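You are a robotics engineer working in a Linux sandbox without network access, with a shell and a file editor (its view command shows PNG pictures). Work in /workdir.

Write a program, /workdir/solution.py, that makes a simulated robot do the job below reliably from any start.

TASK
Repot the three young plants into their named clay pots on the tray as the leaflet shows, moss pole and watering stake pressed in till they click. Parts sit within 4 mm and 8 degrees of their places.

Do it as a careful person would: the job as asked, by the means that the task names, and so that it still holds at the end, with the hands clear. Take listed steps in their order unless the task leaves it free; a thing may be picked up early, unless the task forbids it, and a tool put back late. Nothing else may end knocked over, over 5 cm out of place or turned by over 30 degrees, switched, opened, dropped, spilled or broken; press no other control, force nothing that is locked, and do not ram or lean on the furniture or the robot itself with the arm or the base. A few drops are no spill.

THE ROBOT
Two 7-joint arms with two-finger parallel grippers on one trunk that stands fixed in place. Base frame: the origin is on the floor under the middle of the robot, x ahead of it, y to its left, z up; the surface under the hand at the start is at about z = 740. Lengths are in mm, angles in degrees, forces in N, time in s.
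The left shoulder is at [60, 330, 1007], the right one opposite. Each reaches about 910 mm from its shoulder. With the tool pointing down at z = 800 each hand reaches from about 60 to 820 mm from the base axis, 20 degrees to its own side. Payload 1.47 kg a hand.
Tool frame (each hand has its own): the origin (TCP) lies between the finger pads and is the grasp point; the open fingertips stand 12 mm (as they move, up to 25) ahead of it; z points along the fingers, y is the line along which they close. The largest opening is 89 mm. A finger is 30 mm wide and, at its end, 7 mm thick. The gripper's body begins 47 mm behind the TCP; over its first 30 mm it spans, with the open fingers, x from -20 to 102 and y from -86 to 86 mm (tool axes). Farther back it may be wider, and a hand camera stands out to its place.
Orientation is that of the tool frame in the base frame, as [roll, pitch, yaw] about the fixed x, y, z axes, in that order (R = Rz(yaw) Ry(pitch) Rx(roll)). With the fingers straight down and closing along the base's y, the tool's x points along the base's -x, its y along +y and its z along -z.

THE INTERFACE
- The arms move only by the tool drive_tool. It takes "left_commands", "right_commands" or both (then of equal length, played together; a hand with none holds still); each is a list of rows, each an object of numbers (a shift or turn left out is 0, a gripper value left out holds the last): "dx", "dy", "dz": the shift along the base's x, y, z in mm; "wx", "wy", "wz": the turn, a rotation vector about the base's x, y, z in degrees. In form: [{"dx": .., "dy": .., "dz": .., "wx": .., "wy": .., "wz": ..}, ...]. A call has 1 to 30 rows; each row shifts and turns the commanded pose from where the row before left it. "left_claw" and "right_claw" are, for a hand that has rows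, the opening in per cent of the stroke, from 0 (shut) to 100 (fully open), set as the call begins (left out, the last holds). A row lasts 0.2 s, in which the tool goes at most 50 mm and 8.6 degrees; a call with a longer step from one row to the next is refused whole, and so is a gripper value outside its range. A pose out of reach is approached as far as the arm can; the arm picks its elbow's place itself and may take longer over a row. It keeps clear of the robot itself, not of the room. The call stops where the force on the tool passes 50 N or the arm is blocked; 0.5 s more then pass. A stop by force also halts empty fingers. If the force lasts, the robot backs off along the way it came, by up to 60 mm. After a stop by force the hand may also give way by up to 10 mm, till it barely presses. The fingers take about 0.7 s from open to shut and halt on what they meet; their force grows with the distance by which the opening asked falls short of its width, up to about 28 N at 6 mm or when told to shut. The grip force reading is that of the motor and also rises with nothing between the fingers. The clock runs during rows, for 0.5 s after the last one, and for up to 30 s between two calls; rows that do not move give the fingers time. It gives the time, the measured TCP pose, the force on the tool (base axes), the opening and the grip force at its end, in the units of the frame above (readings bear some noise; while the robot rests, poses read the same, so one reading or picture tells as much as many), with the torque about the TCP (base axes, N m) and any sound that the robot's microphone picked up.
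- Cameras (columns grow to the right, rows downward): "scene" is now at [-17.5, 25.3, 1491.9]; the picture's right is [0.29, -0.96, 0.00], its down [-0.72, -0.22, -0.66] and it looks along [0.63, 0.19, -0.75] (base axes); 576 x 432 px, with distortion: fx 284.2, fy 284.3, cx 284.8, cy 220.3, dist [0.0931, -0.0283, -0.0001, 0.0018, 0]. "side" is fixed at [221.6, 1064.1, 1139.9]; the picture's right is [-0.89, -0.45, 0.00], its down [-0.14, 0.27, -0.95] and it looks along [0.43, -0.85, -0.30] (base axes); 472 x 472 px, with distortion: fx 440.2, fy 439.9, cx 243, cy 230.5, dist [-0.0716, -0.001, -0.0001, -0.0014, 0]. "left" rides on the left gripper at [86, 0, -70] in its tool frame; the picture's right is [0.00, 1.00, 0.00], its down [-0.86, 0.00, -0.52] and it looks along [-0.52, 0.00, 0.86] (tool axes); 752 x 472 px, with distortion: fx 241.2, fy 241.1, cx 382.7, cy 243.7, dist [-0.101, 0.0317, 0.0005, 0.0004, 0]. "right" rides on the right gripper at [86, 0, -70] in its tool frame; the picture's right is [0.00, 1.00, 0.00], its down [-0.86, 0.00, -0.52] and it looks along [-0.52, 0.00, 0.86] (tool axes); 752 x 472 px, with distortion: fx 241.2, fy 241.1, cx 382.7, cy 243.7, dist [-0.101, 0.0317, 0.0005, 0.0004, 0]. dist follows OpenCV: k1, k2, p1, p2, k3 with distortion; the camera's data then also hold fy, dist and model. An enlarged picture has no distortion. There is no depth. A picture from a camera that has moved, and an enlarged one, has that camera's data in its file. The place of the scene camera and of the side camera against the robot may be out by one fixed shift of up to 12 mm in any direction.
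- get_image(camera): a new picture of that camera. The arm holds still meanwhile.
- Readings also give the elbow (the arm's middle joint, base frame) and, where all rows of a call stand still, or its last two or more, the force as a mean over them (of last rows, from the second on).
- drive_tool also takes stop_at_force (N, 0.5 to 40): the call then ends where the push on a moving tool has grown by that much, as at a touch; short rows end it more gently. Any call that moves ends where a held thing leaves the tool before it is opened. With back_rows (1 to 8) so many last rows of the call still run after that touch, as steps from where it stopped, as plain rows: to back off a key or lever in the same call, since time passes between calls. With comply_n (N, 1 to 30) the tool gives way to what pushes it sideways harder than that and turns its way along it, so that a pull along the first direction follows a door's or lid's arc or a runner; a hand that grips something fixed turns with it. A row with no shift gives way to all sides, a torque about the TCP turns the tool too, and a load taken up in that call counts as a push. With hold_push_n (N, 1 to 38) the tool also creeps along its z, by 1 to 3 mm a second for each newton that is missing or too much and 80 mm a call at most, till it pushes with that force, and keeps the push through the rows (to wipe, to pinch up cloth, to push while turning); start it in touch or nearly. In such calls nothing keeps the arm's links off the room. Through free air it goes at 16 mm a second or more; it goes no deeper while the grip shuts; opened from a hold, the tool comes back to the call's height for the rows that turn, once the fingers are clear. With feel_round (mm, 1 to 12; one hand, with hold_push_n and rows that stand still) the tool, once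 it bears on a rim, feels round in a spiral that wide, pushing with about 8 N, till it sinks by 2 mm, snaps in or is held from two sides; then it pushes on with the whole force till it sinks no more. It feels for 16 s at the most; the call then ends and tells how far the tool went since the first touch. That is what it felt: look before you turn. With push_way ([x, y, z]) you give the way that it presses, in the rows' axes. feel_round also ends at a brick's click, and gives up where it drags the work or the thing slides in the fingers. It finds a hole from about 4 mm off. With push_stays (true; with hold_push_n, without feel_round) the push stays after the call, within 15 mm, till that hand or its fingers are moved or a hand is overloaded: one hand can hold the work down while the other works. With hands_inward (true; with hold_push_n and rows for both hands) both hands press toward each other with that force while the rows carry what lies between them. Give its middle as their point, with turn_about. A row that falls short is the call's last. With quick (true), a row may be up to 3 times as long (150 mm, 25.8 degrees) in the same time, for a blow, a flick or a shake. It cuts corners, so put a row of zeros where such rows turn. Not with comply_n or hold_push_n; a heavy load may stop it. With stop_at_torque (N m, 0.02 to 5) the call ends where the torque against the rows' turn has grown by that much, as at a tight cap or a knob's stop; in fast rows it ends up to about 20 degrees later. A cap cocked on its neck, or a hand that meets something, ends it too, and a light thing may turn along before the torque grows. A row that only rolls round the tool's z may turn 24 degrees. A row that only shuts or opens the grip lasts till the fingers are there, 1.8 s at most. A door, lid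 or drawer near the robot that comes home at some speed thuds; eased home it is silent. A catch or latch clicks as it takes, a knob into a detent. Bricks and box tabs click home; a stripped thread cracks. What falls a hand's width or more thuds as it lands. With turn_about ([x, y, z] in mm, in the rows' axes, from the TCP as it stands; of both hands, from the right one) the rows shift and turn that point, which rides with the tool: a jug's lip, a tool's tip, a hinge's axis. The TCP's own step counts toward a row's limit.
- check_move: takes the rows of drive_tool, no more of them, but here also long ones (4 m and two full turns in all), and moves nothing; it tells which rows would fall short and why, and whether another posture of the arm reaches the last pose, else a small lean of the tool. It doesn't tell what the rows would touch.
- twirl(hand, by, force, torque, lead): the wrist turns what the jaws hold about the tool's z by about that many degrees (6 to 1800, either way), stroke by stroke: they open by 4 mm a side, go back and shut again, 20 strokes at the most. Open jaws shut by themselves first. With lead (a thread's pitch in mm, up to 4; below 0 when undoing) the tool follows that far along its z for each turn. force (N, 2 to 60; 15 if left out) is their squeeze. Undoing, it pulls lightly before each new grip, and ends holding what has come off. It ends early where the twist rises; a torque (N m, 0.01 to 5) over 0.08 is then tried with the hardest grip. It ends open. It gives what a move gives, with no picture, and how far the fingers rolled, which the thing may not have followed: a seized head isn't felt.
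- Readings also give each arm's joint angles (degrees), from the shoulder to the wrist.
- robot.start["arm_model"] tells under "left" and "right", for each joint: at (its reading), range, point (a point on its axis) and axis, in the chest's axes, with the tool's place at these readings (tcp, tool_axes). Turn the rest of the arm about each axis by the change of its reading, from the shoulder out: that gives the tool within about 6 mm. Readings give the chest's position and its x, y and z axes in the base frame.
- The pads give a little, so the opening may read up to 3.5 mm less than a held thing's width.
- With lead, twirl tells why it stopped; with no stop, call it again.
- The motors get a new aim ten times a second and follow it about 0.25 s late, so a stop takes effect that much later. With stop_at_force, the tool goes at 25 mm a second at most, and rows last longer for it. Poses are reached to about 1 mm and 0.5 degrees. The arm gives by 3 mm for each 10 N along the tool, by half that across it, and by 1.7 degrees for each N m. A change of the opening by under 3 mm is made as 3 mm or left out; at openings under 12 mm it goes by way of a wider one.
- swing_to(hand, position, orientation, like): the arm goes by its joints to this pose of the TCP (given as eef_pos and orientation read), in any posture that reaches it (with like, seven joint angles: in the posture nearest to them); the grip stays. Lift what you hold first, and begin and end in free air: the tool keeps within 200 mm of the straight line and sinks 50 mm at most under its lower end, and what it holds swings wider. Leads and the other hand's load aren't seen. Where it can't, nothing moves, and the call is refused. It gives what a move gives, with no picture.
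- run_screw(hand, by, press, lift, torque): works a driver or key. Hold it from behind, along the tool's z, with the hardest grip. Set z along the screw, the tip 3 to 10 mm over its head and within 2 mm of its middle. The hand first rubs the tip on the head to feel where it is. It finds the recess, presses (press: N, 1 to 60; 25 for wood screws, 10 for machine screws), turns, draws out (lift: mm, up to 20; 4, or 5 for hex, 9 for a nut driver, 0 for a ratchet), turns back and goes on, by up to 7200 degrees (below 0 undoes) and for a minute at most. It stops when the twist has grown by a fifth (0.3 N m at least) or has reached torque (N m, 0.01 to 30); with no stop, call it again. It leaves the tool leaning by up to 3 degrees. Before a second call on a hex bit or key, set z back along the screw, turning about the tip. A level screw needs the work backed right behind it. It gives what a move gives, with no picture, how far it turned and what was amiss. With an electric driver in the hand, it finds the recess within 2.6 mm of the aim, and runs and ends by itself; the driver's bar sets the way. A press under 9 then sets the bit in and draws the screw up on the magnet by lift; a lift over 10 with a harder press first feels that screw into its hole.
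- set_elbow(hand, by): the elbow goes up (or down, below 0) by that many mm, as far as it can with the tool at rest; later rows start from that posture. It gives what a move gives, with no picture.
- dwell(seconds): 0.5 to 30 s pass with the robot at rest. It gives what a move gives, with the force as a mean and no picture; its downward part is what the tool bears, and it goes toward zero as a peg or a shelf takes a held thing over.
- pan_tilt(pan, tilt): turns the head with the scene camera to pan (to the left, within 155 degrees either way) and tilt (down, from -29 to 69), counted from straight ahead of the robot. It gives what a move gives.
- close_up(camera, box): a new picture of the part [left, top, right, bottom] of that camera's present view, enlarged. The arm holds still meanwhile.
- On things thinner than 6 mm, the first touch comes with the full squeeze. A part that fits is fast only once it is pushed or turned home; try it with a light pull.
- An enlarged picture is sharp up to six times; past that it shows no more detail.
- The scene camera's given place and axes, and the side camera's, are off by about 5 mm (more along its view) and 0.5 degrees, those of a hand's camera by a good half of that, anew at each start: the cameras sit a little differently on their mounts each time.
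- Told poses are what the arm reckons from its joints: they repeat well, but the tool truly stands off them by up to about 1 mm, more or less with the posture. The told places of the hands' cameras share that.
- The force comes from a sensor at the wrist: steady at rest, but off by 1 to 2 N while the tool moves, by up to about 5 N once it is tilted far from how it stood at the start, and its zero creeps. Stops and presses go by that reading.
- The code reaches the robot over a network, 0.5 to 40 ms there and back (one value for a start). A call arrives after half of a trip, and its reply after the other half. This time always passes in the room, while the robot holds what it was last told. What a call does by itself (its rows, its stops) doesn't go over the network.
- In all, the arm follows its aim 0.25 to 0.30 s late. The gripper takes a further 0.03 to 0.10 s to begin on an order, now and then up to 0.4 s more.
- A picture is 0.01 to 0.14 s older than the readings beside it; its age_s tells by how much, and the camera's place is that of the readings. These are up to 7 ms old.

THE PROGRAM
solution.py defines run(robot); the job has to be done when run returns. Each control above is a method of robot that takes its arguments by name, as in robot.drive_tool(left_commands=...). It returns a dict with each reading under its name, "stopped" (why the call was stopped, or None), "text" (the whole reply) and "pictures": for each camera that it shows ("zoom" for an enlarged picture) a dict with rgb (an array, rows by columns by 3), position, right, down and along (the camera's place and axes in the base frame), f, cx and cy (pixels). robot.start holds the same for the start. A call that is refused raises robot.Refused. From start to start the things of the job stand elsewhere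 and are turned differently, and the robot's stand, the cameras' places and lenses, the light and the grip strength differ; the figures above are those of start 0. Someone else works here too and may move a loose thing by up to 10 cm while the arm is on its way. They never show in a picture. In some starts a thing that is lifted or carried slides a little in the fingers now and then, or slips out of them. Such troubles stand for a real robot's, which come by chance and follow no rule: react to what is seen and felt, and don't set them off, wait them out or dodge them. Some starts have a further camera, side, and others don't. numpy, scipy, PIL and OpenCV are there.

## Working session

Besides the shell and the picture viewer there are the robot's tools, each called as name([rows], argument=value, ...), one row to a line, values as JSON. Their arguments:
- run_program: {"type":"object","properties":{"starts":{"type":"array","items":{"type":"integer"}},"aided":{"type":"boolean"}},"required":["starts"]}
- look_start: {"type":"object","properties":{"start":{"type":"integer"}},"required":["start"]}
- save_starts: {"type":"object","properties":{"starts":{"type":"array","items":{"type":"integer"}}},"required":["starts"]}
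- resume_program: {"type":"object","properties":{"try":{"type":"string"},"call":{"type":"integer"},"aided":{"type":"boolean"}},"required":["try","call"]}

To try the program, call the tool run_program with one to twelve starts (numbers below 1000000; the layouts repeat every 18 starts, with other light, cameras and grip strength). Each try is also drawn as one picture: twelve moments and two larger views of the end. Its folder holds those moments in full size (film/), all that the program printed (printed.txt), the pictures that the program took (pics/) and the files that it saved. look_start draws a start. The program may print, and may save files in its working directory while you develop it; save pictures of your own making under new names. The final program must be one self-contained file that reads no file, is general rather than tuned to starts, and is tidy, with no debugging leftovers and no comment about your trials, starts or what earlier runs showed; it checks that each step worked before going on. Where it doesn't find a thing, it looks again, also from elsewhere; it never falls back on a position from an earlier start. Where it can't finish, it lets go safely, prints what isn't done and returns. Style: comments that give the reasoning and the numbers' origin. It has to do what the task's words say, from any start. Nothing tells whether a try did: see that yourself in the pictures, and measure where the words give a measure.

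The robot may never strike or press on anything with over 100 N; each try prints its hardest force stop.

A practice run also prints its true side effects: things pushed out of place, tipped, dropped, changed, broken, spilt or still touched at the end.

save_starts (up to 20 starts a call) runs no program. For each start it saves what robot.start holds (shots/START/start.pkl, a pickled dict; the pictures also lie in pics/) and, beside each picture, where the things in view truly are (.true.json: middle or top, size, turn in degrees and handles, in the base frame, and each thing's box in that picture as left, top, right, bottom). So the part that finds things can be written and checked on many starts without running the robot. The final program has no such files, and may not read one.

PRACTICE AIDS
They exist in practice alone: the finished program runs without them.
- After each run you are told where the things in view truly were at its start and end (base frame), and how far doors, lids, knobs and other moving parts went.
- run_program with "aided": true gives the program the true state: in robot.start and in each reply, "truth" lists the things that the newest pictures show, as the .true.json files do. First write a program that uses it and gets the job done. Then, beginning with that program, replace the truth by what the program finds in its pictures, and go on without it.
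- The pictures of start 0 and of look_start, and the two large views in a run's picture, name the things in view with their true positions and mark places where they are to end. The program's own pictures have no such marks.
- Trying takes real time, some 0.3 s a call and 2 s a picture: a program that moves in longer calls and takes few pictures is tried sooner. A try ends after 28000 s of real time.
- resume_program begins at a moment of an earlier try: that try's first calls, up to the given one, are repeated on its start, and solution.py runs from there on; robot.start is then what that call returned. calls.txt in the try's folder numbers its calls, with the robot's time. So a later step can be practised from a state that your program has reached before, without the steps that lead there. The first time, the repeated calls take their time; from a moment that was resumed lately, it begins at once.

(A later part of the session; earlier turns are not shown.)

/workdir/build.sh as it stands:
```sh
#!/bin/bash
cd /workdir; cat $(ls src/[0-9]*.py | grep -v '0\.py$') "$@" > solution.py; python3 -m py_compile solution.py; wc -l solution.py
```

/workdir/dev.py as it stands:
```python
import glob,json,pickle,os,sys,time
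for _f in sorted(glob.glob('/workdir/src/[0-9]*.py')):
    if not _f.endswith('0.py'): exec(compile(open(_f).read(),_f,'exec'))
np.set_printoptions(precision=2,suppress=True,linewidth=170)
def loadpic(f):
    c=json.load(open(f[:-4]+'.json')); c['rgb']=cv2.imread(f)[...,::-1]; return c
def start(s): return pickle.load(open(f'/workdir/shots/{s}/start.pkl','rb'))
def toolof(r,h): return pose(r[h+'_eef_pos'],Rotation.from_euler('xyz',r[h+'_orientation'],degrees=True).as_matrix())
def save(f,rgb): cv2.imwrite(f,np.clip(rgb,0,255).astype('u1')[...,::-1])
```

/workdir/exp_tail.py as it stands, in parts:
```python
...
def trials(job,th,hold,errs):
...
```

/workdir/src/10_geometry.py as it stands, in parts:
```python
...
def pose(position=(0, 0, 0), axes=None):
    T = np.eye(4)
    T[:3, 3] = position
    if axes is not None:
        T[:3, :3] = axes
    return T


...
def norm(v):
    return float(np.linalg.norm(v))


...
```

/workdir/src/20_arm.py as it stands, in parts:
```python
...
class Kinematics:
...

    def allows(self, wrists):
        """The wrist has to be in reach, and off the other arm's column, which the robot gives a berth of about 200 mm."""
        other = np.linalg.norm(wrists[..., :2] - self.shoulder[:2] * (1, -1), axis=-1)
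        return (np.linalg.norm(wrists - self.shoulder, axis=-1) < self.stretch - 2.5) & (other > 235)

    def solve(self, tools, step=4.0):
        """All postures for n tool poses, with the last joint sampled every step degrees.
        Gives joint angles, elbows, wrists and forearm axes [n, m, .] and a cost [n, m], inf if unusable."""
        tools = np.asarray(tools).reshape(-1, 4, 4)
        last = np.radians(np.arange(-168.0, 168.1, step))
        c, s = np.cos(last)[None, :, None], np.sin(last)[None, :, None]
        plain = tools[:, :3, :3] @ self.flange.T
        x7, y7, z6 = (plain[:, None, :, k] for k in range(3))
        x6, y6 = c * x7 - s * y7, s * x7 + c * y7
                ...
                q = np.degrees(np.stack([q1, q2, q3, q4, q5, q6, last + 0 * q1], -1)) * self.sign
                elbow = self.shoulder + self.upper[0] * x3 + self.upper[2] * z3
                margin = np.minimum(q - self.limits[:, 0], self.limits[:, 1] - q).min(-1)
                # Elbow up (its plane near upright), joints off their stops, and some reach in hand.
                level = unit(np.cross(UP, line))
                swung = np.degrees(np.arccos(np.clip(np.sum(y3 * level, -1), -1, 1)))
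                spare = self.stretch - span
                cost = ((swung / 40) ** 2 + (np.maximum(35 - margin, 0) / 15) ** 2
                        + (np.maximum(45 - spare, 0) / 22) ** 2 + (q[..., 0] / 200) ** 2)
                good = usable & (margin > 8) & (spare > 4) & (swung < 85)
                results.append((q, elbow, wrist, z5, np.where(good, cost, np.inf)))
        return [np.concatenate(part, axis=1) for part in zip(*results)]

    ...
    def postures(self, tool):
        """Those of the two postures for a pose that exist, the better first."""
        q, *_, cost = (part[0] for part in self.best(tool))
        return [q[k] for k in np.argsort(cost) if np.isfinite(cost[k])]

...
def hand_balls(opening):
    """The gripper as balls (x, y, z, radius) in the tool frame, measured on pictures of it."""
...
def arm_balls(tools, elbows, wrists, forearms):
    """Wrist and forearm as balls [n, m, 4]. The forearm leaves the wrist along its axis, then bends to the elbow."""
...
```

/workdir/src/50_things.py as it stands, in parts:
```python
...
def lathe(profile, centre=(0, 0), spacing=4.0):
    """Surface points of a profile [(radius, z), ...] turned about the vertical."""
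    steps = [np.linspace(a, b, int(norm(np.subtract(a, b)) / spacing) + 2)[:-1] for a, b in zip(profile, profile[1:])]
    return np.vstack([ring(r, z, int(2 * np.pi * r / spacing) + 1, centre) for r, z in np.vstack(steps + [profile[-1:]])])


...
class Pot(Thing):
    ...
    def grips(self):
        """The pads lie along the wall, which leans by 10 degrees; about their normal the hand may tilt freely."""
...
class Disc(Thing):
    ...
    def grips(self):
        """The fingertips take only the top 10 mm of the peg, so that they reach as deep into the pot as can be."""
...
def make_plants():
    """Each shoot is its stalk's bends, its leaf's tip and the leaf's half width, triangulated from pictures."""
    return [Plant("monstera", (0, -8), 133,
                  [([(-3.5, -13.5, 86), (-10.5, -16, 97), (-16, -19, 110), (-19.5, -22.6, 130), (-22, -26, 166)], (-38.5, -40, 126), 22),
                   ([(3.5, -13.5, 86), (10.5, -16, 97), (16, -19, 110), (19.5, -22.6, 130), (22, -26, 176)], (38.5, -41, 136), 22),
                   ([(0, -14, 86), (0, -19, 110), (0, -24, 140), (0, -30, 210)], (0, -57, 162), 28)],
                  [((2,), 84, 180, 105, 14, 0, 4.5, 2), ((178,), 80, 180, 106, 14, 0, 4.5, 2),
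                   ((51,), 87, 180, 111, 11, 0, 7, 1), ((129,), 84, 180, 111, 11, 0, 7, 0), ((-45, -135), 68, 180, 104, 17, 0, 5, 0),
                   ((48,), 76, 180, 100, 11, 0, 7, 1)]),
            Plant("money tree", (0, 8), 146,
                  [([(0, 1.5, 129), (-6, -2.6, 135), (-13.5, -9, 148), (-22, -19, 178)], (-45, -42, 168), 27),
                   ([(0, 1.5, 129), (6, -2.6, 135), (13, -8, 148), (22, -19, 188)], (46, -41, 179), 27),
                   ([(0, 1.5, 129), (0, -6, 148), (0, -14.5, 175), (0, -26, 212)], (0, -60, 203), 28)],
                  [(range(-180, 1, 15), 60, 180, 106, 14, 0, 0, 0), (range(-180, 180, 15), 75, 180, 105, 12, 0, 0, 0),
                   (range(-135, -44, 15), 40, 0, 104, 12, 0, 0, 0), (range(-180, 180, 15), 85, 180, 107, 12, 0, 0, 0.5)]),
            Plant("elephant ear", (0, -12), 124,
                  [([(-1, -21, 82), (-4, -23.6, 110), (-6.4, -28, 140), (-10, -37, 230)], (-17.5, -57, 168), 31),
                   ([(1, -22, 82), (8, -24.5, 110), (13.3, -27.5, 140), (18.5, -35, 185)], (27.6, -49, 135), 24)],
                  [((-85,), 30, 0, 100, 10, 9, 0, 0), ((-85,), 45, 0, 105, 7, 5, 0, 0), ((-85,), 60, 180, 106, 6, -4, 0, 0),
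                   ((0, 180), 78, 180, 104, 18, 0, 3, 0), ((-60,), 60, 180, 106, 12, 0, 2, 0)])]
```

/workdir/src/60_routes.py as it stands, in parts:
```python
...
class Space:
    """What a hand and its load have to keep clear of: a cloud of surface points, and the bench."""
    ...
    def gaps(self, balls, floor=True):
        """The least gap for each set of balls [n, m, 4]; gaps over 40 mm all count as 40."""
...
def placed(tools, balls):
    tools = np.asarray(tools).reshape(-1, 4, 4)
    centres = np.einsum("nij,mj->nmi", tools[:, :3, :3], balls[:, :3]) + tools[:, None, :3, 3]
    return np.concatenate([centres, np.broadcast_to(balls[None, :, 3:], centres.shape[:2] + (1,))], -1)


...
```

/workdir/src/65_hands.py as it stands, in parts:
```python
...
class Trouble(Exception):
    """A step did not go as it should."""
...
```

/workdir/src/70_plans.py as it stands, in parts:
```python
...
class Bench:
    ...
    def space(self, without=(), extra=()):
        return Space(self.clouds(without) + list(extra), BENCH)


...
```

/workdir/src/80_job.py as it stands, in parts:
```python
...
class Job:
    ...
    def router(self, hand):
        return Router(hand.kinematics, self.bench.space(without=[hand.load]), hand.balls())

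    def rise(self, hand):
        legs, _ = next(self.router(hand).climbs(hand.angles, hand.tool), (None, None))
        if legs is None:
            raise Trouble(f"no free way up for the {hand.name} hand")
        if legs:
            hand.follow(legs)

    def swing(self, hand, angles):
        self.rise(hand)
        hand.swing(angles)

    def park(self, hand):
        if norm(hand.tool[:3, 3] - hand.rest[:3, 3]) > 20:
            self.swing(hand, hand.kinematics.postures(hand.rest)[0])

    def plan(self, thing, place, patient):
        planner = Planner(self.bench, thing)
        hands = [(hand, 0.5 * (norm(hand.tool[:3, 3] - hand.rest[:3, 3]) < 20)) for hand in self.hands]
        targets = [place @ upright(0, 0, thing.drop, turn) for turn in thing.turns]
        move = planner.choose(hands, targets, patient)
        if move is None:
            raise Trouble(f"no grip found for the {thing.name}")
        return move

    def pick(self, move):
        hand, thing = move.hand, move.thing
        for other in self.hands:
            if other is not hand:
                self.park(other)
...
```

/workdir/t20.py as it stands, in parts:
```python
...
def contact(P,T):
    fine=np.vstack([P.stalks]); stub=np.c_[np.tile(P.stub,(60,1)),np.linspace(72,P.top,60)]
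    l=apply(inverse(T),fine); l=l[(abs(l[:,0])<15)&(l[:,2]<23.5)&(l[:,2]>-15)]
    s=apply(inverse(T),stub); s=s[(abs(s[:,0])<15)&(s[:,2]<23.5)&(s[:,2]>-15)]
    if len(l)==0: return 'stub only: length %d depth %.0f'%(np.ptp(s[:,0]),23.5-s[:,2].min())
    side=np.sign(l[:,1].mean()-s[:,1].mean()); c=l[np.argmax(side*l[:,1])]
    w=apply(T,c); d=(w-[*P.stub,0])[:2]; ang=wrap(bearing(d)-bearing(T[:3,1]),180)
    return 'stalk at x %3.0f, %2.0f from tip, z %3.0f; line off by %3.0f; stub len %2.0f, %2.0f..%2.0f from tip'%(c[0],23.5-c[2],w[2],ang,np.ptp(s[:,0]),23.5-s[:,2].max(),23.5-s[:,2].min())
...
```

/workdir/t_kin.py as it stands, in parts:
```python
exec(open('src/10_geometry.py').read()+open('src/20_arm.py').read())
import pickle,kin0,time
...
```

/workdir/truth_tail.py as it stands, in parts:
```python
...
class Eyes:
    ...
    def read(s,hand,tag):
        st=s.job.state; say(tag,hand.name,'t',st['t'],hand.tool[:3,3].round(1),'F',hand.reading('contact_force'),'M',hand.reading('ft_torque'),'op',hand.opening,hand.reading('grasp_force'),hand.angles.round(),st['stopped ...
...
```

View /workdir/runs/018_start2/film.png

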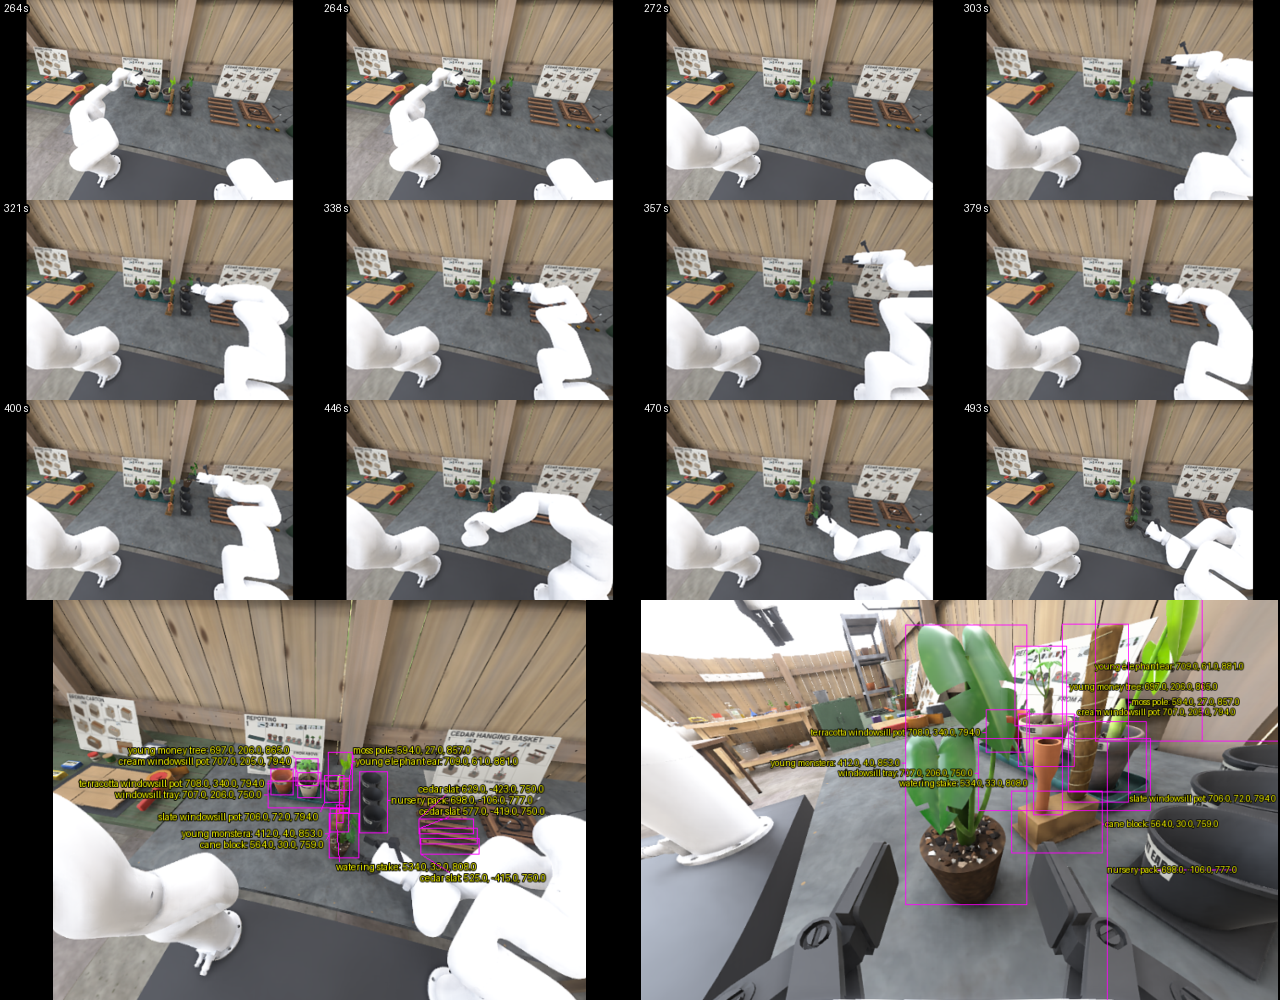

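```bash
cd /workdir && python3 - <<'E'
p='src/20_arm.py'; s=open(p).read()
old=s[s.index("    def allows(self, wrists):"):s.index("    def solve(self")]
new='''    def room(self, wrists):
        """How far the wrist is from the nearer of the two columns."""
        return np.hypot(wrists[..., 0] - self.shoulder[0], np.abs(wrists[..., 1]) - abs(self.shoulder[1]))

    def allows(self, wrists):
        """Within about 200 mm of a column the robot dodges by swinging its elbow, which may bring it down on the bench."""
        return (np.linalg.norm(wrists - self.shoulder, axis=-1) < self.stretch - 2.5) & (self.room(wrists) > 240)

'''
s=s.replace(old,new)
s=s.replace("+ (np.maximum(45 - spare, 0) / 22) ** 2 + (q[..., 0] / 200) ** 2)","+ (np.maximum(45 - spare, 0) / 22) ** 2 + (np.maximum(340 - self.room(wrist), 0) / 50) ** 2\n                        + (q[..., 0] / 200) ** 2)")
open(p,'w').write(s)
p='src/50_things.py'; s=open(p).read()
s=s.replace("""((51,), 87, 180, 111, 11, 0, 7, 1), ((129,), 84, 180, 111, 11, 0, 7, 0), ((-45, -135), 68, 180, 104, 17, 0, 5, 0),
                   ((48,), 76, 180, 100, 11, 0, 7, 1)]""","""((44,), 85, 180, 110, 11, 0, 7, 0.5), ((130,), 84, 180, 111, 11, 0, 7, 0), ((-48, -132), 60, 180, 105, 12, 0, 5, 30),
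                   ((43,), 75, 180, 101, 10, 0, 7, 0.5)]""")
open(p,'w').write(s)
E
cat > e1.py <<'E'
def EXP(job,b,e,L,R):
    E=[(-2,1,0,5),(-2,-1,0,-5)]; E2=[(-2,1,0,9),(2,-1,0,-9)]; m=b.plants[0]
    trials(job,m,((44,),85,180,110,11,0,7,1),E+E2[1:])
    trials(job,m,((-46,),60,180,105,12,0,5,1),E+E2[:1])
    trials(job,m,((-40,),60,180,105,13,0,5,1),E)
    trials(job,m,((2,),84,180,105,14,0,4.5,1),E)
    trials(job,m,((130,),84,180,111,11,0,7,1),E2)
    trials(job,m,((-134,),60,180,105,12,0,5,1),E)
E
./build.sh truth_tail.py exp_tail.py e1.py
```

```text
1414 solution.py
```

resume_program(try="010_start2", call=172, aided=true)

```text
start 2: the program ran to its end; ended at 763 s after 329 calls; force stops 0; side effects: none; picture: runs/019_start2/film.png
truly, at the start (base frame, mm): windowsill tray middle [707.0, 206.0, 750.0], turned -90.0 degrees; terracotta windowsill pot middle [707.0, 539.0, 790.0], turned 10.0 degrees; drain disc middle [494.0, 525.0, 755.0], turned 143.0 degrees; young monstera middle [812.0, -101.0, 861.0], turned 5.0 degrees; cream windowsill pot middle [495.0, 410.0, 790.0], turned -89.0 degrees; drain disc middle [567.0, 211.0, 755.0], turned 15.0 degrees; young money tree middle [698.0, -113.0, 856.0], turned 5.0 degrees; slate windowsill pot middle [416.0, 256.0, 790.0], turned -56.0 degrees; drain disc middle [453.0, 123.0, 755.0], turned 149.0 degrees; young elephant ear middle [583.0, -123.0, 872.0], turned 5.0 degrees; moss pole middle [594.0, 27.0, 857.0], turned -96.0 degrees; watering stake middle [534.0, 33.0, 808.0], turned -96.0 degrees; cane block middle [564.0, 30.0, 759.0], turned -96.0 degrees; cedar slat middle [525.0, -415.0, 750.0], turned -88.0 degrees; nursery pack middle [697.0, -103.0,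 777.0], turned -85.0 degrees; cedar slat middle [577.0, -419.0, 750.0], turned -91.0 degrees
truly, at the end (base frame, mm): windowsill tray middle [707.0, 206.0, 750.0], turned -90.0 degrees; terracotta windowsill pot middle [708.0, 340.0, 794.0], turned 91.0 degrees; young monstera middle [424.0, -119.0, 853.0], turned 20.0 degrees; cream windowsill pot middle [707.0, 205.0, 794.0], turned -90.0 degrees; young money tree middle [697.0, 206.0, 865.0], turned -88.0 degrees; slate windowsill pot middle [706.0, 72.0, 794.0], turned -90.0 degrees; young elephant ear middle [709.0, 61.0, 881.0], turned 24.0 degrees; moss pole middle [594.0, 27.0, 857.0], turned -96.0 degrees; watering stake middle [534.0, 33.0, 808.0], turned -96.0 degrees
^^^^^^^^^^^^^^^^^^^^^^^^^^^^^^^^^^^^^^^^^^^^^^^^^^^^^^^^^^^^
           ~~~~~~~~~~~~^^
Refused: it found no way there; nothing moved
```

```bash
cd /workdir && cut -c1-200 runs/019_start2/log.txt | head -70
```

```text
== monstera ((44,), 85, 180, 110, 11, 0, 7, 1) right w 33 gap 7.5 err (-2, 1, 0, 5)
      op 31.9 | lift d[-2  1 -1] yaw2 tilt1 | seat -0.4 | out d[-1 -2  0] yaw2 tilt0
== monstera ((44,), 85, 180, 110, 11, 0, 7, 1) right w 33 gap 7.5 err (-2, -1, 0, -5)
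      op 31.9 | lift d[-1  1 -1] yaw0 tilt1 | seat 0.2 | out d[ 0 -1  0] yaw1 tilt0
== monstera ((44,), 85, 180, 110, 11, 0, 7, 1) right w 33 gap 7.5 err (2, -1, 0, -9)
      op 31.5 | lift d[ 1  1 -2] yaw2 tilt2 | seat -0.8 | out d[ 0 -2  1] yaw4 tilt0
  move right az 45 tilt 85 camup 1 z 110 [ 420. -250.] 20
      op 32.3 | lift d[ 0  2 -1] yaw1 tilt1 | seat -0.1 | out d[ 2 -1  0] yaw1 tilt0
  move right az 129 tilt 84 camup 1 z 111 [ 420. -110.] 20
      op 33.4 | lift d[1 0 0] yaw-1 tilt0 | seat -0.1 | out d[0 1 0] yaw-0 tilt0
== monstera ((-46,), 60, 180, 105, 12, 0, 5, 1) left w 33 gap 7.0 err (-2, 1, 0, 5)
      op 32.7 | lift d[ 1  0 -1] yaw-0 tilt1 | seat -0.5 | out d[-1  1  0] yaw-0 tilt0
== monstera ((-46,), 60, 180, 105, 12, 0, 5, 1) left w 33 gap 7.0 err (-2, -1, 0, -5)
      op 33.1 | lift d[-1  0  0] yaw0 tilt1 | seat 0.0 | out d[0 0 0] yaw-0 tilt0
== monstera ((-46,), 60, 180, 105, 12, 0, 5, 1) left w 33 gap 7.0 err (-2, 1, 0, 9)
      op 32.3 | lift d[ 2  1 -1] yaw-0 tilt1 | seat -0.2 | out d[-1  1  0] yaw-0 tilt0
== monstera ((-40,), 60, 180, 105, 13, 0, 5, 1) left w 33 gap 4.5 err (-2, 1, 0, 5)
      op 31.9 | lift d[ 2  2 -1] yaw-1 tilt1 | seat 0.0 | out d[-1  1  0] yaw-1 tilt0
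== monstera ((-40,), 60, 180, 105, 13, 0, 5, 1) left w 33 gap 4.5 err (-2, -1, 0, -5)
      op 32.7 | lift d[-1 -1 -1] yaw-0 tilt1 | seat 0.0 | out d[0 0 0] yaw-0 tilt0
  move right az 129 tilt 84 camup 1 z 111 [ 420. -110.] -20
      op 33.4 | lift d[1 0 0] yaw0 tilt1 | seat 0.3 | out d[ 0 -1  0] yaw1 tilt0
== monstera ((2,), 84, 180, 105, 14, 0, 4.5, 1) left w 24 gap 4.6 err (-2, 1, 0, 5)
      op 23.9 | lift d[-3  3 -1] yaw6 tilt2 | seat -0.2 | out d[0 2 0] yaw5 tilt0
== monstera ((2,), 84, 180, 105, 14, 0, 4.5, 1) left w 24 gap 4.6 err (-2, -1, 0, -5)
      op 23.9 | lift d[0 0 0] yaw-5 tilt0 | seat -0.3 | out d[-1  0  0] yaw-4 tilt0
== monstera ((130,), 84, 180, 111, 11, 0, 7, 1) right w 34 gap 6.6 err (-2, 1, 0, 9)
      op 33.1 | lift d[1 0 0] yaw0 tilt0 | seat -0.0 | out d[1 0 0] yaw0 tilt0
== monstera ((130,), 84, 180, 111, 11, 0, 7, 1) right w 34 gap 6.6 err (2, -1, 0, -9)
      op 33.4 | lift d[ 1 -1  0] yaw-3 tilt1 | seat 0.0 | out d[ 1 -1  0] yaw-3 tilt0
  move right az 129 tilt 84 camup 1 z 111 [ 420. -110.] 20
      op 33.4 | lift d[-1  1 -1] yaw0 tilt1 | seat -0.5 | out d[1 0 0] yaw0 tilt0
== monstera ((-134,), 60, 180, 105, 12, 0, 5, 1) left w 33 gap 7.5 err (-2, 1, 0, 5)
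Traceback (most recent call last):
  File "solution.py", line 1404, in run
    EXP(job,b,e,L,R)
    ~~~^^^^^^^^^^^^^
  File "solution.py", line 1414, in EXP
    trials(job,m,((-134,),60,180,105,12,0,5,1),E)
    ~~~~~~^^^^^^^^^^^^^^^^^^^^^^^^^^^^^^^^^^^^^^^
  File "solution.py", line 1394, in trials
    try: job.pick(m); m.target=upright(*th.at[:2],m.target[2,3],yaw_of(th.T)); job.put(m)
         ~~~~~~~~^^^
  File "solution.py", line 1215, in pick
    self.swing(hand, top)
    ~~~~~~~~~~^^^^^^^^^^^
  File "solution.py", line 1194, in swing
    hand.swing(angles)
    ~~~~~~~~~~^^^^^^^^
  File "solution.py", line 940, in swing
    self.rig.state = self.rig.robot.swing_to(hand=self.name, position=goal[:3, 3].tolist(),
                     ~~~~~~~~~~~~~~~~~~~~~~~^^^^^^^^^^^^^^^^^^^^^^^^^^^^^^^^^^^^^^^^^^^^^^^
Refused: it found no way there; nothing moved
```

```bash
cd /workdir && python3 - <<'E'
p='src/60_routes.py'; s=open(p).read()
s+='''
    def swings(self, start, goal):
        """Ways between two postures in free air, as the postures to swing to in turn. The joints move evenly, if need
        be by way of a more upright arm; each stretch is so short that the robot has no cause to seek its own way."""
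        for upright_share in (0, 0.25, 0.5, 0.75):
            middle = (start + goal) / 2 * (1 - upright_share * np.array([0, 1, 0, 1, 0, 0, 0]))
            path = np.vstack([np.linspace(start, middle, 21), np.linspace(middle, goal, 21)[1:]])
            tools, points, axes = (np.array(part) for part in zip(*map(self.kinematics.chain, path)))
            links = arm_balls(tools, points[:, 3], points[:, 4], axes[:, 4])
            if min(self.space.gaps(placed(tools, self.balls))[3:-3].min() - 30, self.space.gaps(links)[3:-3].min() - 15) < 0:
                continue
            tips, stops = tools[:, :3, 3], [0]
            while stops[-1] < 40:
                i = stops[-1]
                stops.append(next(j for j in range(20 if upright_share and i < 20 else 40, i, -1)
                                  if np.linalg.norm(tips[i:j + 1] - np.linspace(tips[i], tips[j], j - i + 1), axis=1).max() < 170
                                  and tips[i:j + 1, 2].min() > min(tips[i, 2], tips[j, 2]) - 40))
            yield path[stops[1:]]
'''
open(p,'w').write(s)
p='src/80_job.py'; s=open(p).read()
s=s.replace("""        self.rise(hand)
        hand.swing(angles)
""","""        self.rise(hand)
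        for goals in ([angles], [hand.kinematics.postures(hand.rest)[0], angles]):
            if all(self.try_swings(hand, goal) for goal in goals):
                return
        raise Trouble(f"no free way to swing the {hand.name} arm")

    def try_swings(self, hand, goal):
        start = hand.angles
        if np.abs(start - goal).max() < 1:
            return True
        for stops in self.router(hand).swings(start, goal):
            try:
                for angles in stops:
                    hand.swing(angles)
                return True
            except self.robot.Refused:
                if np.abs(start - hand.angles).max() > 1:
                    break
        return False
""")
open(p,'w').write(s)
E
grep -n "entry\|^out" runs/010_start2/log.txt | cut -c1-70; grep -n "get_image" runs/010_start2/calls.txt | tr '\n' ';' | cut -c1-1500
```

```text
3:--- entry terracotta pot left t 16.8 [645.3 528.5 903.5] F [ 0.   0.
12:out left t 39.1 [708.  277.3 907.3] F [ 0.  -0.2  0. ] M [0.01 0.  
14:--- entry cream pot left t 49.4 [452.1 365.  904. ] F [-0.1  0.1  0
23:out left t 68.0 [662.3 160.8 908.8] F [0.1 0.1 0. ] M [-0.02  0.02 
25:--- entry slate pot left t 81.7 [353.3 251.6 903.7] F [ 0.2  0.4 -0
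34:out left t 103.0 [652.2 103.  909.4] F [ 0.2  0.1 -0.2] M [-0.02  0
36:--- entry drain disc left t 111.9 [494.  524.5 855.7] F [0.1 0.  0.
45:out left t 131.3 [708.6 339.8 886.8] F [ 0.1  0.  -0.4] M [0.   0.0
47:--- entry drain disc left t 140.8 [566.8 210.3 855.7] F [ 0.2  0.2 
56:out left t 162.2 [707.1 205.3 886.9] F [ 0.4 -0.1 -0.5] M [0.02 0.0
58:--- entry drain disc left t 170.6 [441.9 129.7 854.5] F [ 0.1  0.2 
67:out left t 192.8 [694.3  78.8 885.9] F [ 0.3  0.2 -0.3] M [-0.04  0
69:--- entry elephant ear left t 204.2 [543.2 -68.6 892.5] F [ 0.7  0.
78:out left t 227.9 [656.5 105.8 899.3] F [ 0.4  0.9 -0.9] M [-0.12 -0
80:--- entry money tree left t 237.8 [ 622.6 -102.5  881.8] F [-0.2  0
89:out left t 263.0 [715.5 278.4 891.3] F [ 1.   0.7 -0.3] M [-0.06  0
91:--- entry monstera right t 279.5 [735.8 -86.8 869.1] F [1.1 0.2 3.7
6:6 10.2 s get_image;9:9 16.8 s get_image;17:17 25.8 s get_image;19:19 29.7 s get_image;27:27 39.2 s get_image;31:31 49.4 s get_image;37:37 56.8 s get_image;39:39 60.5 s get_image;45:45 68.0 s get_image;49:49 81.7 s get_image;56:56 90.0 s get_image;58:58 93.5 s get_image;66:66 103.0 s get_image;70:70 111.9 s get_image;77:77 120.3 s get_image;79:79 123.8 s get_image;85:85 131.3 s get_image;89:89 140.8 s get_image;97:97 150.0 s get_image;99:99 152.8 s get_image;107:107 162.2 s get_image;111:111 170.6 s get_image;119:119 179.8 s get_image;121:121 183.4 s get_image;129:129 192.9 s get_image;133:133 204.2 s get_image;140:140 213.0 s get_image;142:142 216.3 s get_image;151:151 227.9 s get_image;155:155 237.8 s get_image;161:161 245.7 s get_image;163:163 251.2 s get_image;172:172 263.0 s get_image;177:177 279.5 s get_image;185:185 289.3 s get_image;187:187 293.6 s get_image;
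```

```bash
cd /workdir && cat > t21.py <<'E'
from t20 import *
P=make_plants()[2]; Own=Space([P.cloud],-1000); rim=lathe([(46,75),(48.7,87),(53,88),(54.5,85),(54,70)],spacing=2.0); Rm=Space([rim],-1000)
for az,lean in ((-80,0),(-25,2),(-20,2),(0,3),(180,3),(30,3),(-150,3)):
  for tilt,roll in ((30,0),(45,0),(55,180),(60,180),(68,180),(76,180)):
    res=[]
    for h in (100,103,106,109,112):
     for d in (12,15,18):
      for aside in (0,5,9):
        P.holds=[((az,),tilt,roll,h,d,aside,lean,0)]; T,w,_=next(P.grips())
        row=[]
        for s in (22,30):
            path=placed([T@pose((0,0,-z)) for z in (0,8,16,24,32,45,60)],hand_balls(w+s)); row.append((Own.gaps(path).min(),Rm.gaps(path).min()))
        row=np.array(row); res.append((min(row.min(),6)-.05*aside-.1*abs(h-105)-.02*d,h,d,aside,w,row.min(0).round(1),contact(P,T)))
    r=max(res,key=lambda r:r[0])
    if r[0]>0: print(az,tilt,roll,r[1:])
E
python3 t21.py
```

```text
-80 30 0 (106, 12, 0, 18, array([11.4, 16.5]), 'stalk at x -14, 14 from tip, z 115; line off by  50; stub len 15,  0..27 from tip')
-80 45 0 (106, 12, 0, 18, array([11.3, 15.4]), 'stalk at x -14, 10 from tip, z 115; line off by  50; stub len 24,  1..24 from tip')
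-80 55 180 (106, 12, 0, 18, array([11.3, 14.7]), 'stalk at x  14,  8 from tip, z 115; line off by  50; stub len 30,  1..22 from tip')
-80 60 180 (106, 12, 0, 18, array([11.3, 14.3]), 'stalk at x  14,  7 from tip, z 115; line off by  50; stub len 30,  3..20 from tip')
-80 68 180 (106, 12, 0, 18, array([11. , 13.8]), 'stalk at x  13,  5 from tip, z 115; line off by  50; stub len 29,  6..17 from tip')
-80 76 180 (106, 12, 0, 18, array([11.3, 11.9]), 'stalk at x  15,  3 from tip, z 118; line off by  50; stub len 29,  8..15 from tip')
-25 45 0 (109, 12, 0, 26, array([7.1, 6.1]), 'stalk at x -13, 24 from tip, z 126; line off by   3; stub len 22,  0..22 from tip')
-25 68 180 (106, 12, 5, 26, array([7.5, 6.7]), 'stalk at x  15, 19 from tip, z 126; line off by   3; stub len 26,  8..18 from tip')
-25 76 180 (106, 12, 5, 26, array([11.4,  7.1]), 'stalk at x  13, 15 from tip, z 124; line off by   3; stub len 27,  9..16 from tip')
-20 45 0 (112, 12, 5, 26, array([6.5, 5.5]), 'stalk at x -13, 21 from tip, z 124; line off by  -2; stub len 20,  0..20 from tip')
-20 68 180 (112, 12, 0, 26, array([6.3, 8. ]), 'stalk at x  14, 18 from tip, z 126; line off by  -2; stub len 25,  6..16 from tip')
-20 76 180 (106, 12, 5, 26, array([11.2,  7. ]), 'stalk at x  13, 16 from tip, z 124; line off by  -2; stub len 27,  9..16 from tip')
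0 76 180 (106, 12, 5, 25, array([10.4,  6.7]), 'stalk at x  14, 23 from tip, z 126; line off by -22; stub len 27,  9..16 from tip')
180 68 180 (106, 12, 0, 25, array([2.7, 2.4]), 'stalk at x  14, 27 from tip, z 124; line off by  29; stub len 29,  6..17 from tip')
180 76 180 (109, 12, 0, 25, array([4.7, 5. ]), 'stalk at x  15, 28 from tip, z 126; line off by  37; stub len 29,  8..15 from tip')
30 76 180 (106, 12, 5, 28, array([8.1, 6.3]), 'stalk at x  14, 14 from tip, z 124; line off by   6; stub len 27,  9..16 from tip')
-150 45 0 (112, 12, 5, 29, array([4. , 4.8]), 'stalk at x -14, 24 from tip, z 126; line off by   7; stub len 20,  0..20 from tip')
-150 55 180 (109, 12, 0, 29, array([5.1, 4.6]), 'stalk at x  14, 24 from tip, z 126; line off by   7; stub len 27,  1..20 from tip')
-150 60 180 (106, 12, 5, 29, array([4.5, 5.6]), 'stalk at x  15, 26 from tip, z 129; line off by   7; stub len 25,  6..20 from tip')
-150 68 180 (106, 12, 5, 29, array([7. , 5.7]), 'stalk at x  14, 22 from tip, z 126; line off by   7; stub len 26,  8..18 from tip')
-150 76 180 (106, 12, 5, 28, array([9.3, 6.1]), 'stalk at x  13, 18 from tip, z 124; line off by   6; stub len 27,  9..16 from tip')
```

```bash
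cd /workdir && python3 - <<'E'
p='src/50_things.py'; s=open(p).read()
s=s.replace("""[((-85,), 30, 0, 100, 10, 9, 0, 0), ((-85,), 45, 0, 105, 7, 5, 0, 0), ((-85,), 60, 180, 106, 6, -4, 0, 0),
                   ((0, 180), 78, 180, 104, 18, 0, 3, 0), ((-60,), 60, 180, 106, 12, 0, 2, 0)]""","""[((-80,), 45, 0, 104, 11, 0, 0, 0), ((-80,), 60, 180, 105, 11, 0, 0, 0), ((-80,), 75, 180, 106, 10, 0, 0, 0),
                   ((-22,), 72, 180, 108, 13, 0, 2, 0), ((0,), 77, 180, 108, 15, 0, 2, 0), ((28,), 78, 180, 108, 13, 0, 3, 0)]""")
s=s.replace("((-48, -132), 60, 180, 105, 12, 0, 5, 30)","((-43, -137), 60, 180, 105, 12, 0, 5, 0)")
open(p,'w').write(s)
E
cat > e1.py <<'E'
def EXP(job,b,e,L,R):
    E=[(-2,1,0,5),(2,-1,0,-5)]; m=b.plants[2]
    for h in list(m.holds): trials(job,m,h,E)
    trials(job,m,((-80,),30,0,102,13,0,0,0),E)
    trials(job,m,((-152,),72,180,108,13,0,3,0),E)
E
./build.sh truth_tail.py exp_tail.py e1.py
```

```text
1446 solution.py
```

resume_program(try="010_start2", call=129, aided=true)

```text
start 2: the program ran to its end; ended at 473 s after 204 calls; force stops 0; side effects: none; picture: runs/020_start2/film.png
truly, at the start (base frame, mm): windowsill tray middle [707.0, 206.0, 750.0], turned -90.0 degrees; terracotta windowsill pot middle [707.0, 539.0, 790.0], turned 10.0 degrees; drain disc middle [494.0, 525.0, 755.0], turned 143.0 degrees; young monstera middle [812.0, -101.0, 861.0], turned 5.0 degrees; cream windowsill pot middle [495.0, 410.0, 790.0], turned -89.0 degrees; drain disc middle [567.0, 211.0, 755.0], turned 15.0 degrees; young money tree middle [698.0, -113.0, 856.0], turned 5.0 degrees; slate windowsill pot middle [416.0, 256.0, 790.0], turned -56.0 degrees; drain disc middle [453.0, 123.0, 755.0], turned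 149.0 degrees; young elephant ear middle [583.0, -123.0, 872.0], turned 5.0 degrees; moss pole middle [594.0, 27.0, 857.0], turned -96.0 degrees; watering stake middle [534.0, 33.0, 808.0], turned -96.0 degrees; cane block middle [564.0, 30.0, 759.0], turned -96.0 degrees; cedar slat middle [525.0, -415.0, 750.0], turned -88.0 degrees; nursery pack middle [697.0, -103.0, 777.0], turned -85.0 degrees; cedar slat middle [577.0, -419.0, 750.0], turned -91.0 degrees
truly, at the end (base frame, mm): windowsill tray middle [707.0, 206.0, 750.0], turned -90.0 degrees; terracotta windowsill pot middle [708.0, 340.0, 794.0], turned 91.0 degrees; drain disc middle [709.0, 341.0, 764.0], turned 152.0 degrees; young monstera middle [812.0, -101.0, 861.0], turned 5.0 degrees; cream windowsill pot middle [707.0, 205.0, 794.0], turned -90.0 degrees; drain disc middle [707.0, 204.0, 764.0], turned 32.0 degrees; young money tree middle [698.0, -113.0, 856.0], turned 5.0 degrees; slate windowsill pot middle [706.0, 72.0, 794.0], turned -90.0 degrees; drain disc middle [706.0, 74.0, 764.0], turned 149.0 degrees; young elephant ear middle [421.0, -135.0, 864.0], turned 2.0 degrees; moss pole middle [594.0, 27.0, 857.0], turned -96.0 degrees; watering stake middle [534.0, 33.0, 808.0], turned -96.0 degrees; cane block middle [564.0, 30.0, 759.0], turned -96.0 degrees; cedar slat middle [525.0, -415.0, 750.0], turned -88.0 degrees; nursery pack middle [697.0, -103.0, 777.0], turned -85.0 degrees; cedar slat middle [577.0, -419.0, 750.0], turned -91.0 degrees

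    ~~~~~~~~~~^^^^^^^^^^^^^^^^^^^^^^^^^^^^^^^^^^^^^^^^^^^^^^
  File "solution.py", line 1211, in swing
    self.rise(hand)
    ~~~~~~~~~^^^^^^
  File "solution.py", line 1206, in rise
    raise Trouble(f"no free way up for the {hand.name} hand")
<run_path>.Trouble: no free way up for the left hand
```

```bash
cd /workdir && cut -c1-200 runs/020_start2/log.txt | head -70
```

```text
  move left az -21 tilt 72 camup 1 z 111 [ 420. -110.] 0
      op 24.3 | lift d[ 1  3 -1] yaw1 tilt3 | seat -0.2 | out d[-1 -2  0] yaw1 tilt0
== elephant ear ((-80,), 45, 0, 104, 11, 0, 0, 0) left w 17 gap 11.0 err (-2, 1, 0, 5)
      op 19.4 | lift d[ 4 -1 -1] yaw0 tilt2 | seat -0.4 | out d[0 1 0] yaw1 tilt0
== elephant ear ((-80,), 45, 0, 104, 11, 0, 0, 0) left w 17 gap 11.0 err (2, -1, 0, -5)
      op 19.8 | lift d[-1 -1  0] yaw-2 tilt0 | seat 0.2 | out d[0 0 0] yaw-3 tilt0
== elephant ear ((-80,), 60, 180, 105, 11, 0, 0, 0) left w 18 gap 11.4 err (-2, 1, 0, 5)
      op 19.8 | lift d[3 0 0] yaw-0 tilt1 | seat -0.2 | out d[0 1 0] yaw0 tilt0
== elephant ear ((-80,), 60, 180, 105, 11, 0, 0, 0) left w 18 gap 11.4 err (2, -1, 0, -5)
      op 19.8 | lift d[-1 -1 -1] yaw-1 tilt1 | seat 0.2 | out d[ 1 -1  0] yaw-2 tilt0
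== elephant ear ((-80,), 75, 180, 106, 10, 0, 0, 0) left w 18 gap 11.2 err (-2, 1, 0, 5)
      op 19.8 | lift d[ 3 -1  0] yaw0 tilt1 | seat -0.2 | out d[0 1 0] yaw1 tilt0
== elephant ear ((-80,), 75, 180, 106, 10, 0, 0, 0) left w 18 gap 11.2 err (2, -1, 0, -5)
      op 19.4 | lift d[-2  1 -1] yaw-4 tilt2 | seat -0.1 | out d[ 2 -1  0] yaw-5 tilt0
== elephant ear ((-22,), 72, 180, 108, 13, 0, 2, 0) left w 25 gap 10.9 err (-2, 1, 0, 5)
      op 24.3 | lift d[ 2  3 -2] yaw1 tilt3 | seat -0.1 | out d[-2 -1  0] yaw0 tilt0
== elephant ear ((-22,), 72, 180, 108, 13, 0, 2, 0) left w 25 gap 10.9 err (2, -1, 0, -5)
      op 24.3 | lift d[ 1  0 -2] yaw1 tilt2 | seat 0.4 | out d[-3 -5 -1] yaw1 tilt0
== elephant ear ((0,), 77, 180, 108, 15, 0, 2, 0) left w 24 gap 10.8 err (-2, 1, 0, 5)
      op 23.9 | lift d[-1  3 -2] yaw8 tilt2 | seat 0.2 | out d[ 1 -1  0] yaw7 tilt0
  move right az -80 tilt 45 camup 0 z 113 [ 420. -110.] -20
Traceback (most recent call last):
  File "solution.py", line 1439, in run
    EXP(job,b,e,L,R)
    ~~~^^^^^^^^^^^^^
  File "solution.py", line 1444, in EXP
    for h in list(m.holds): trials(job,m,h,E)
                            ~~~~~~^^^^^^^^^^^
  File "solution.py", line 1424, in trials
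    m=Planner(job.bench,th).choose([(h,0) for h in job.hands],tg,False); f=m.final; m.final=False; say('  move',m.hand.name,describe(m.grip),m.target[:2,3],round(yaw_of(m.target))); job.pick(m); job.p
                                                                                                                                                                                      ~~~~~~~~^^^
  File "solution.py", line 1248, in pick
    self.park(other)
    ~~~~~~~~~^^^^^^^
  File "solution.py", line 1233, in park
    self.swing(hand, hand.kinematics.postures(hand.rest)[0])
    ~~~~~~~~~~^^^^^^^^^^^^^^^^^^^^^^^^^^^^^^^^^^^^^^^^^^^^^^
  File "solution.py", line 1211, in swing
    self.rise(hand)
    ~~~~~~~~~^^^^^^
  File "solution.py", line 1206, in rise
    raise Trouble(f"no free way up for the {hand.name} hand")
<run_path>.Trouble: no free way up for the left hand
```

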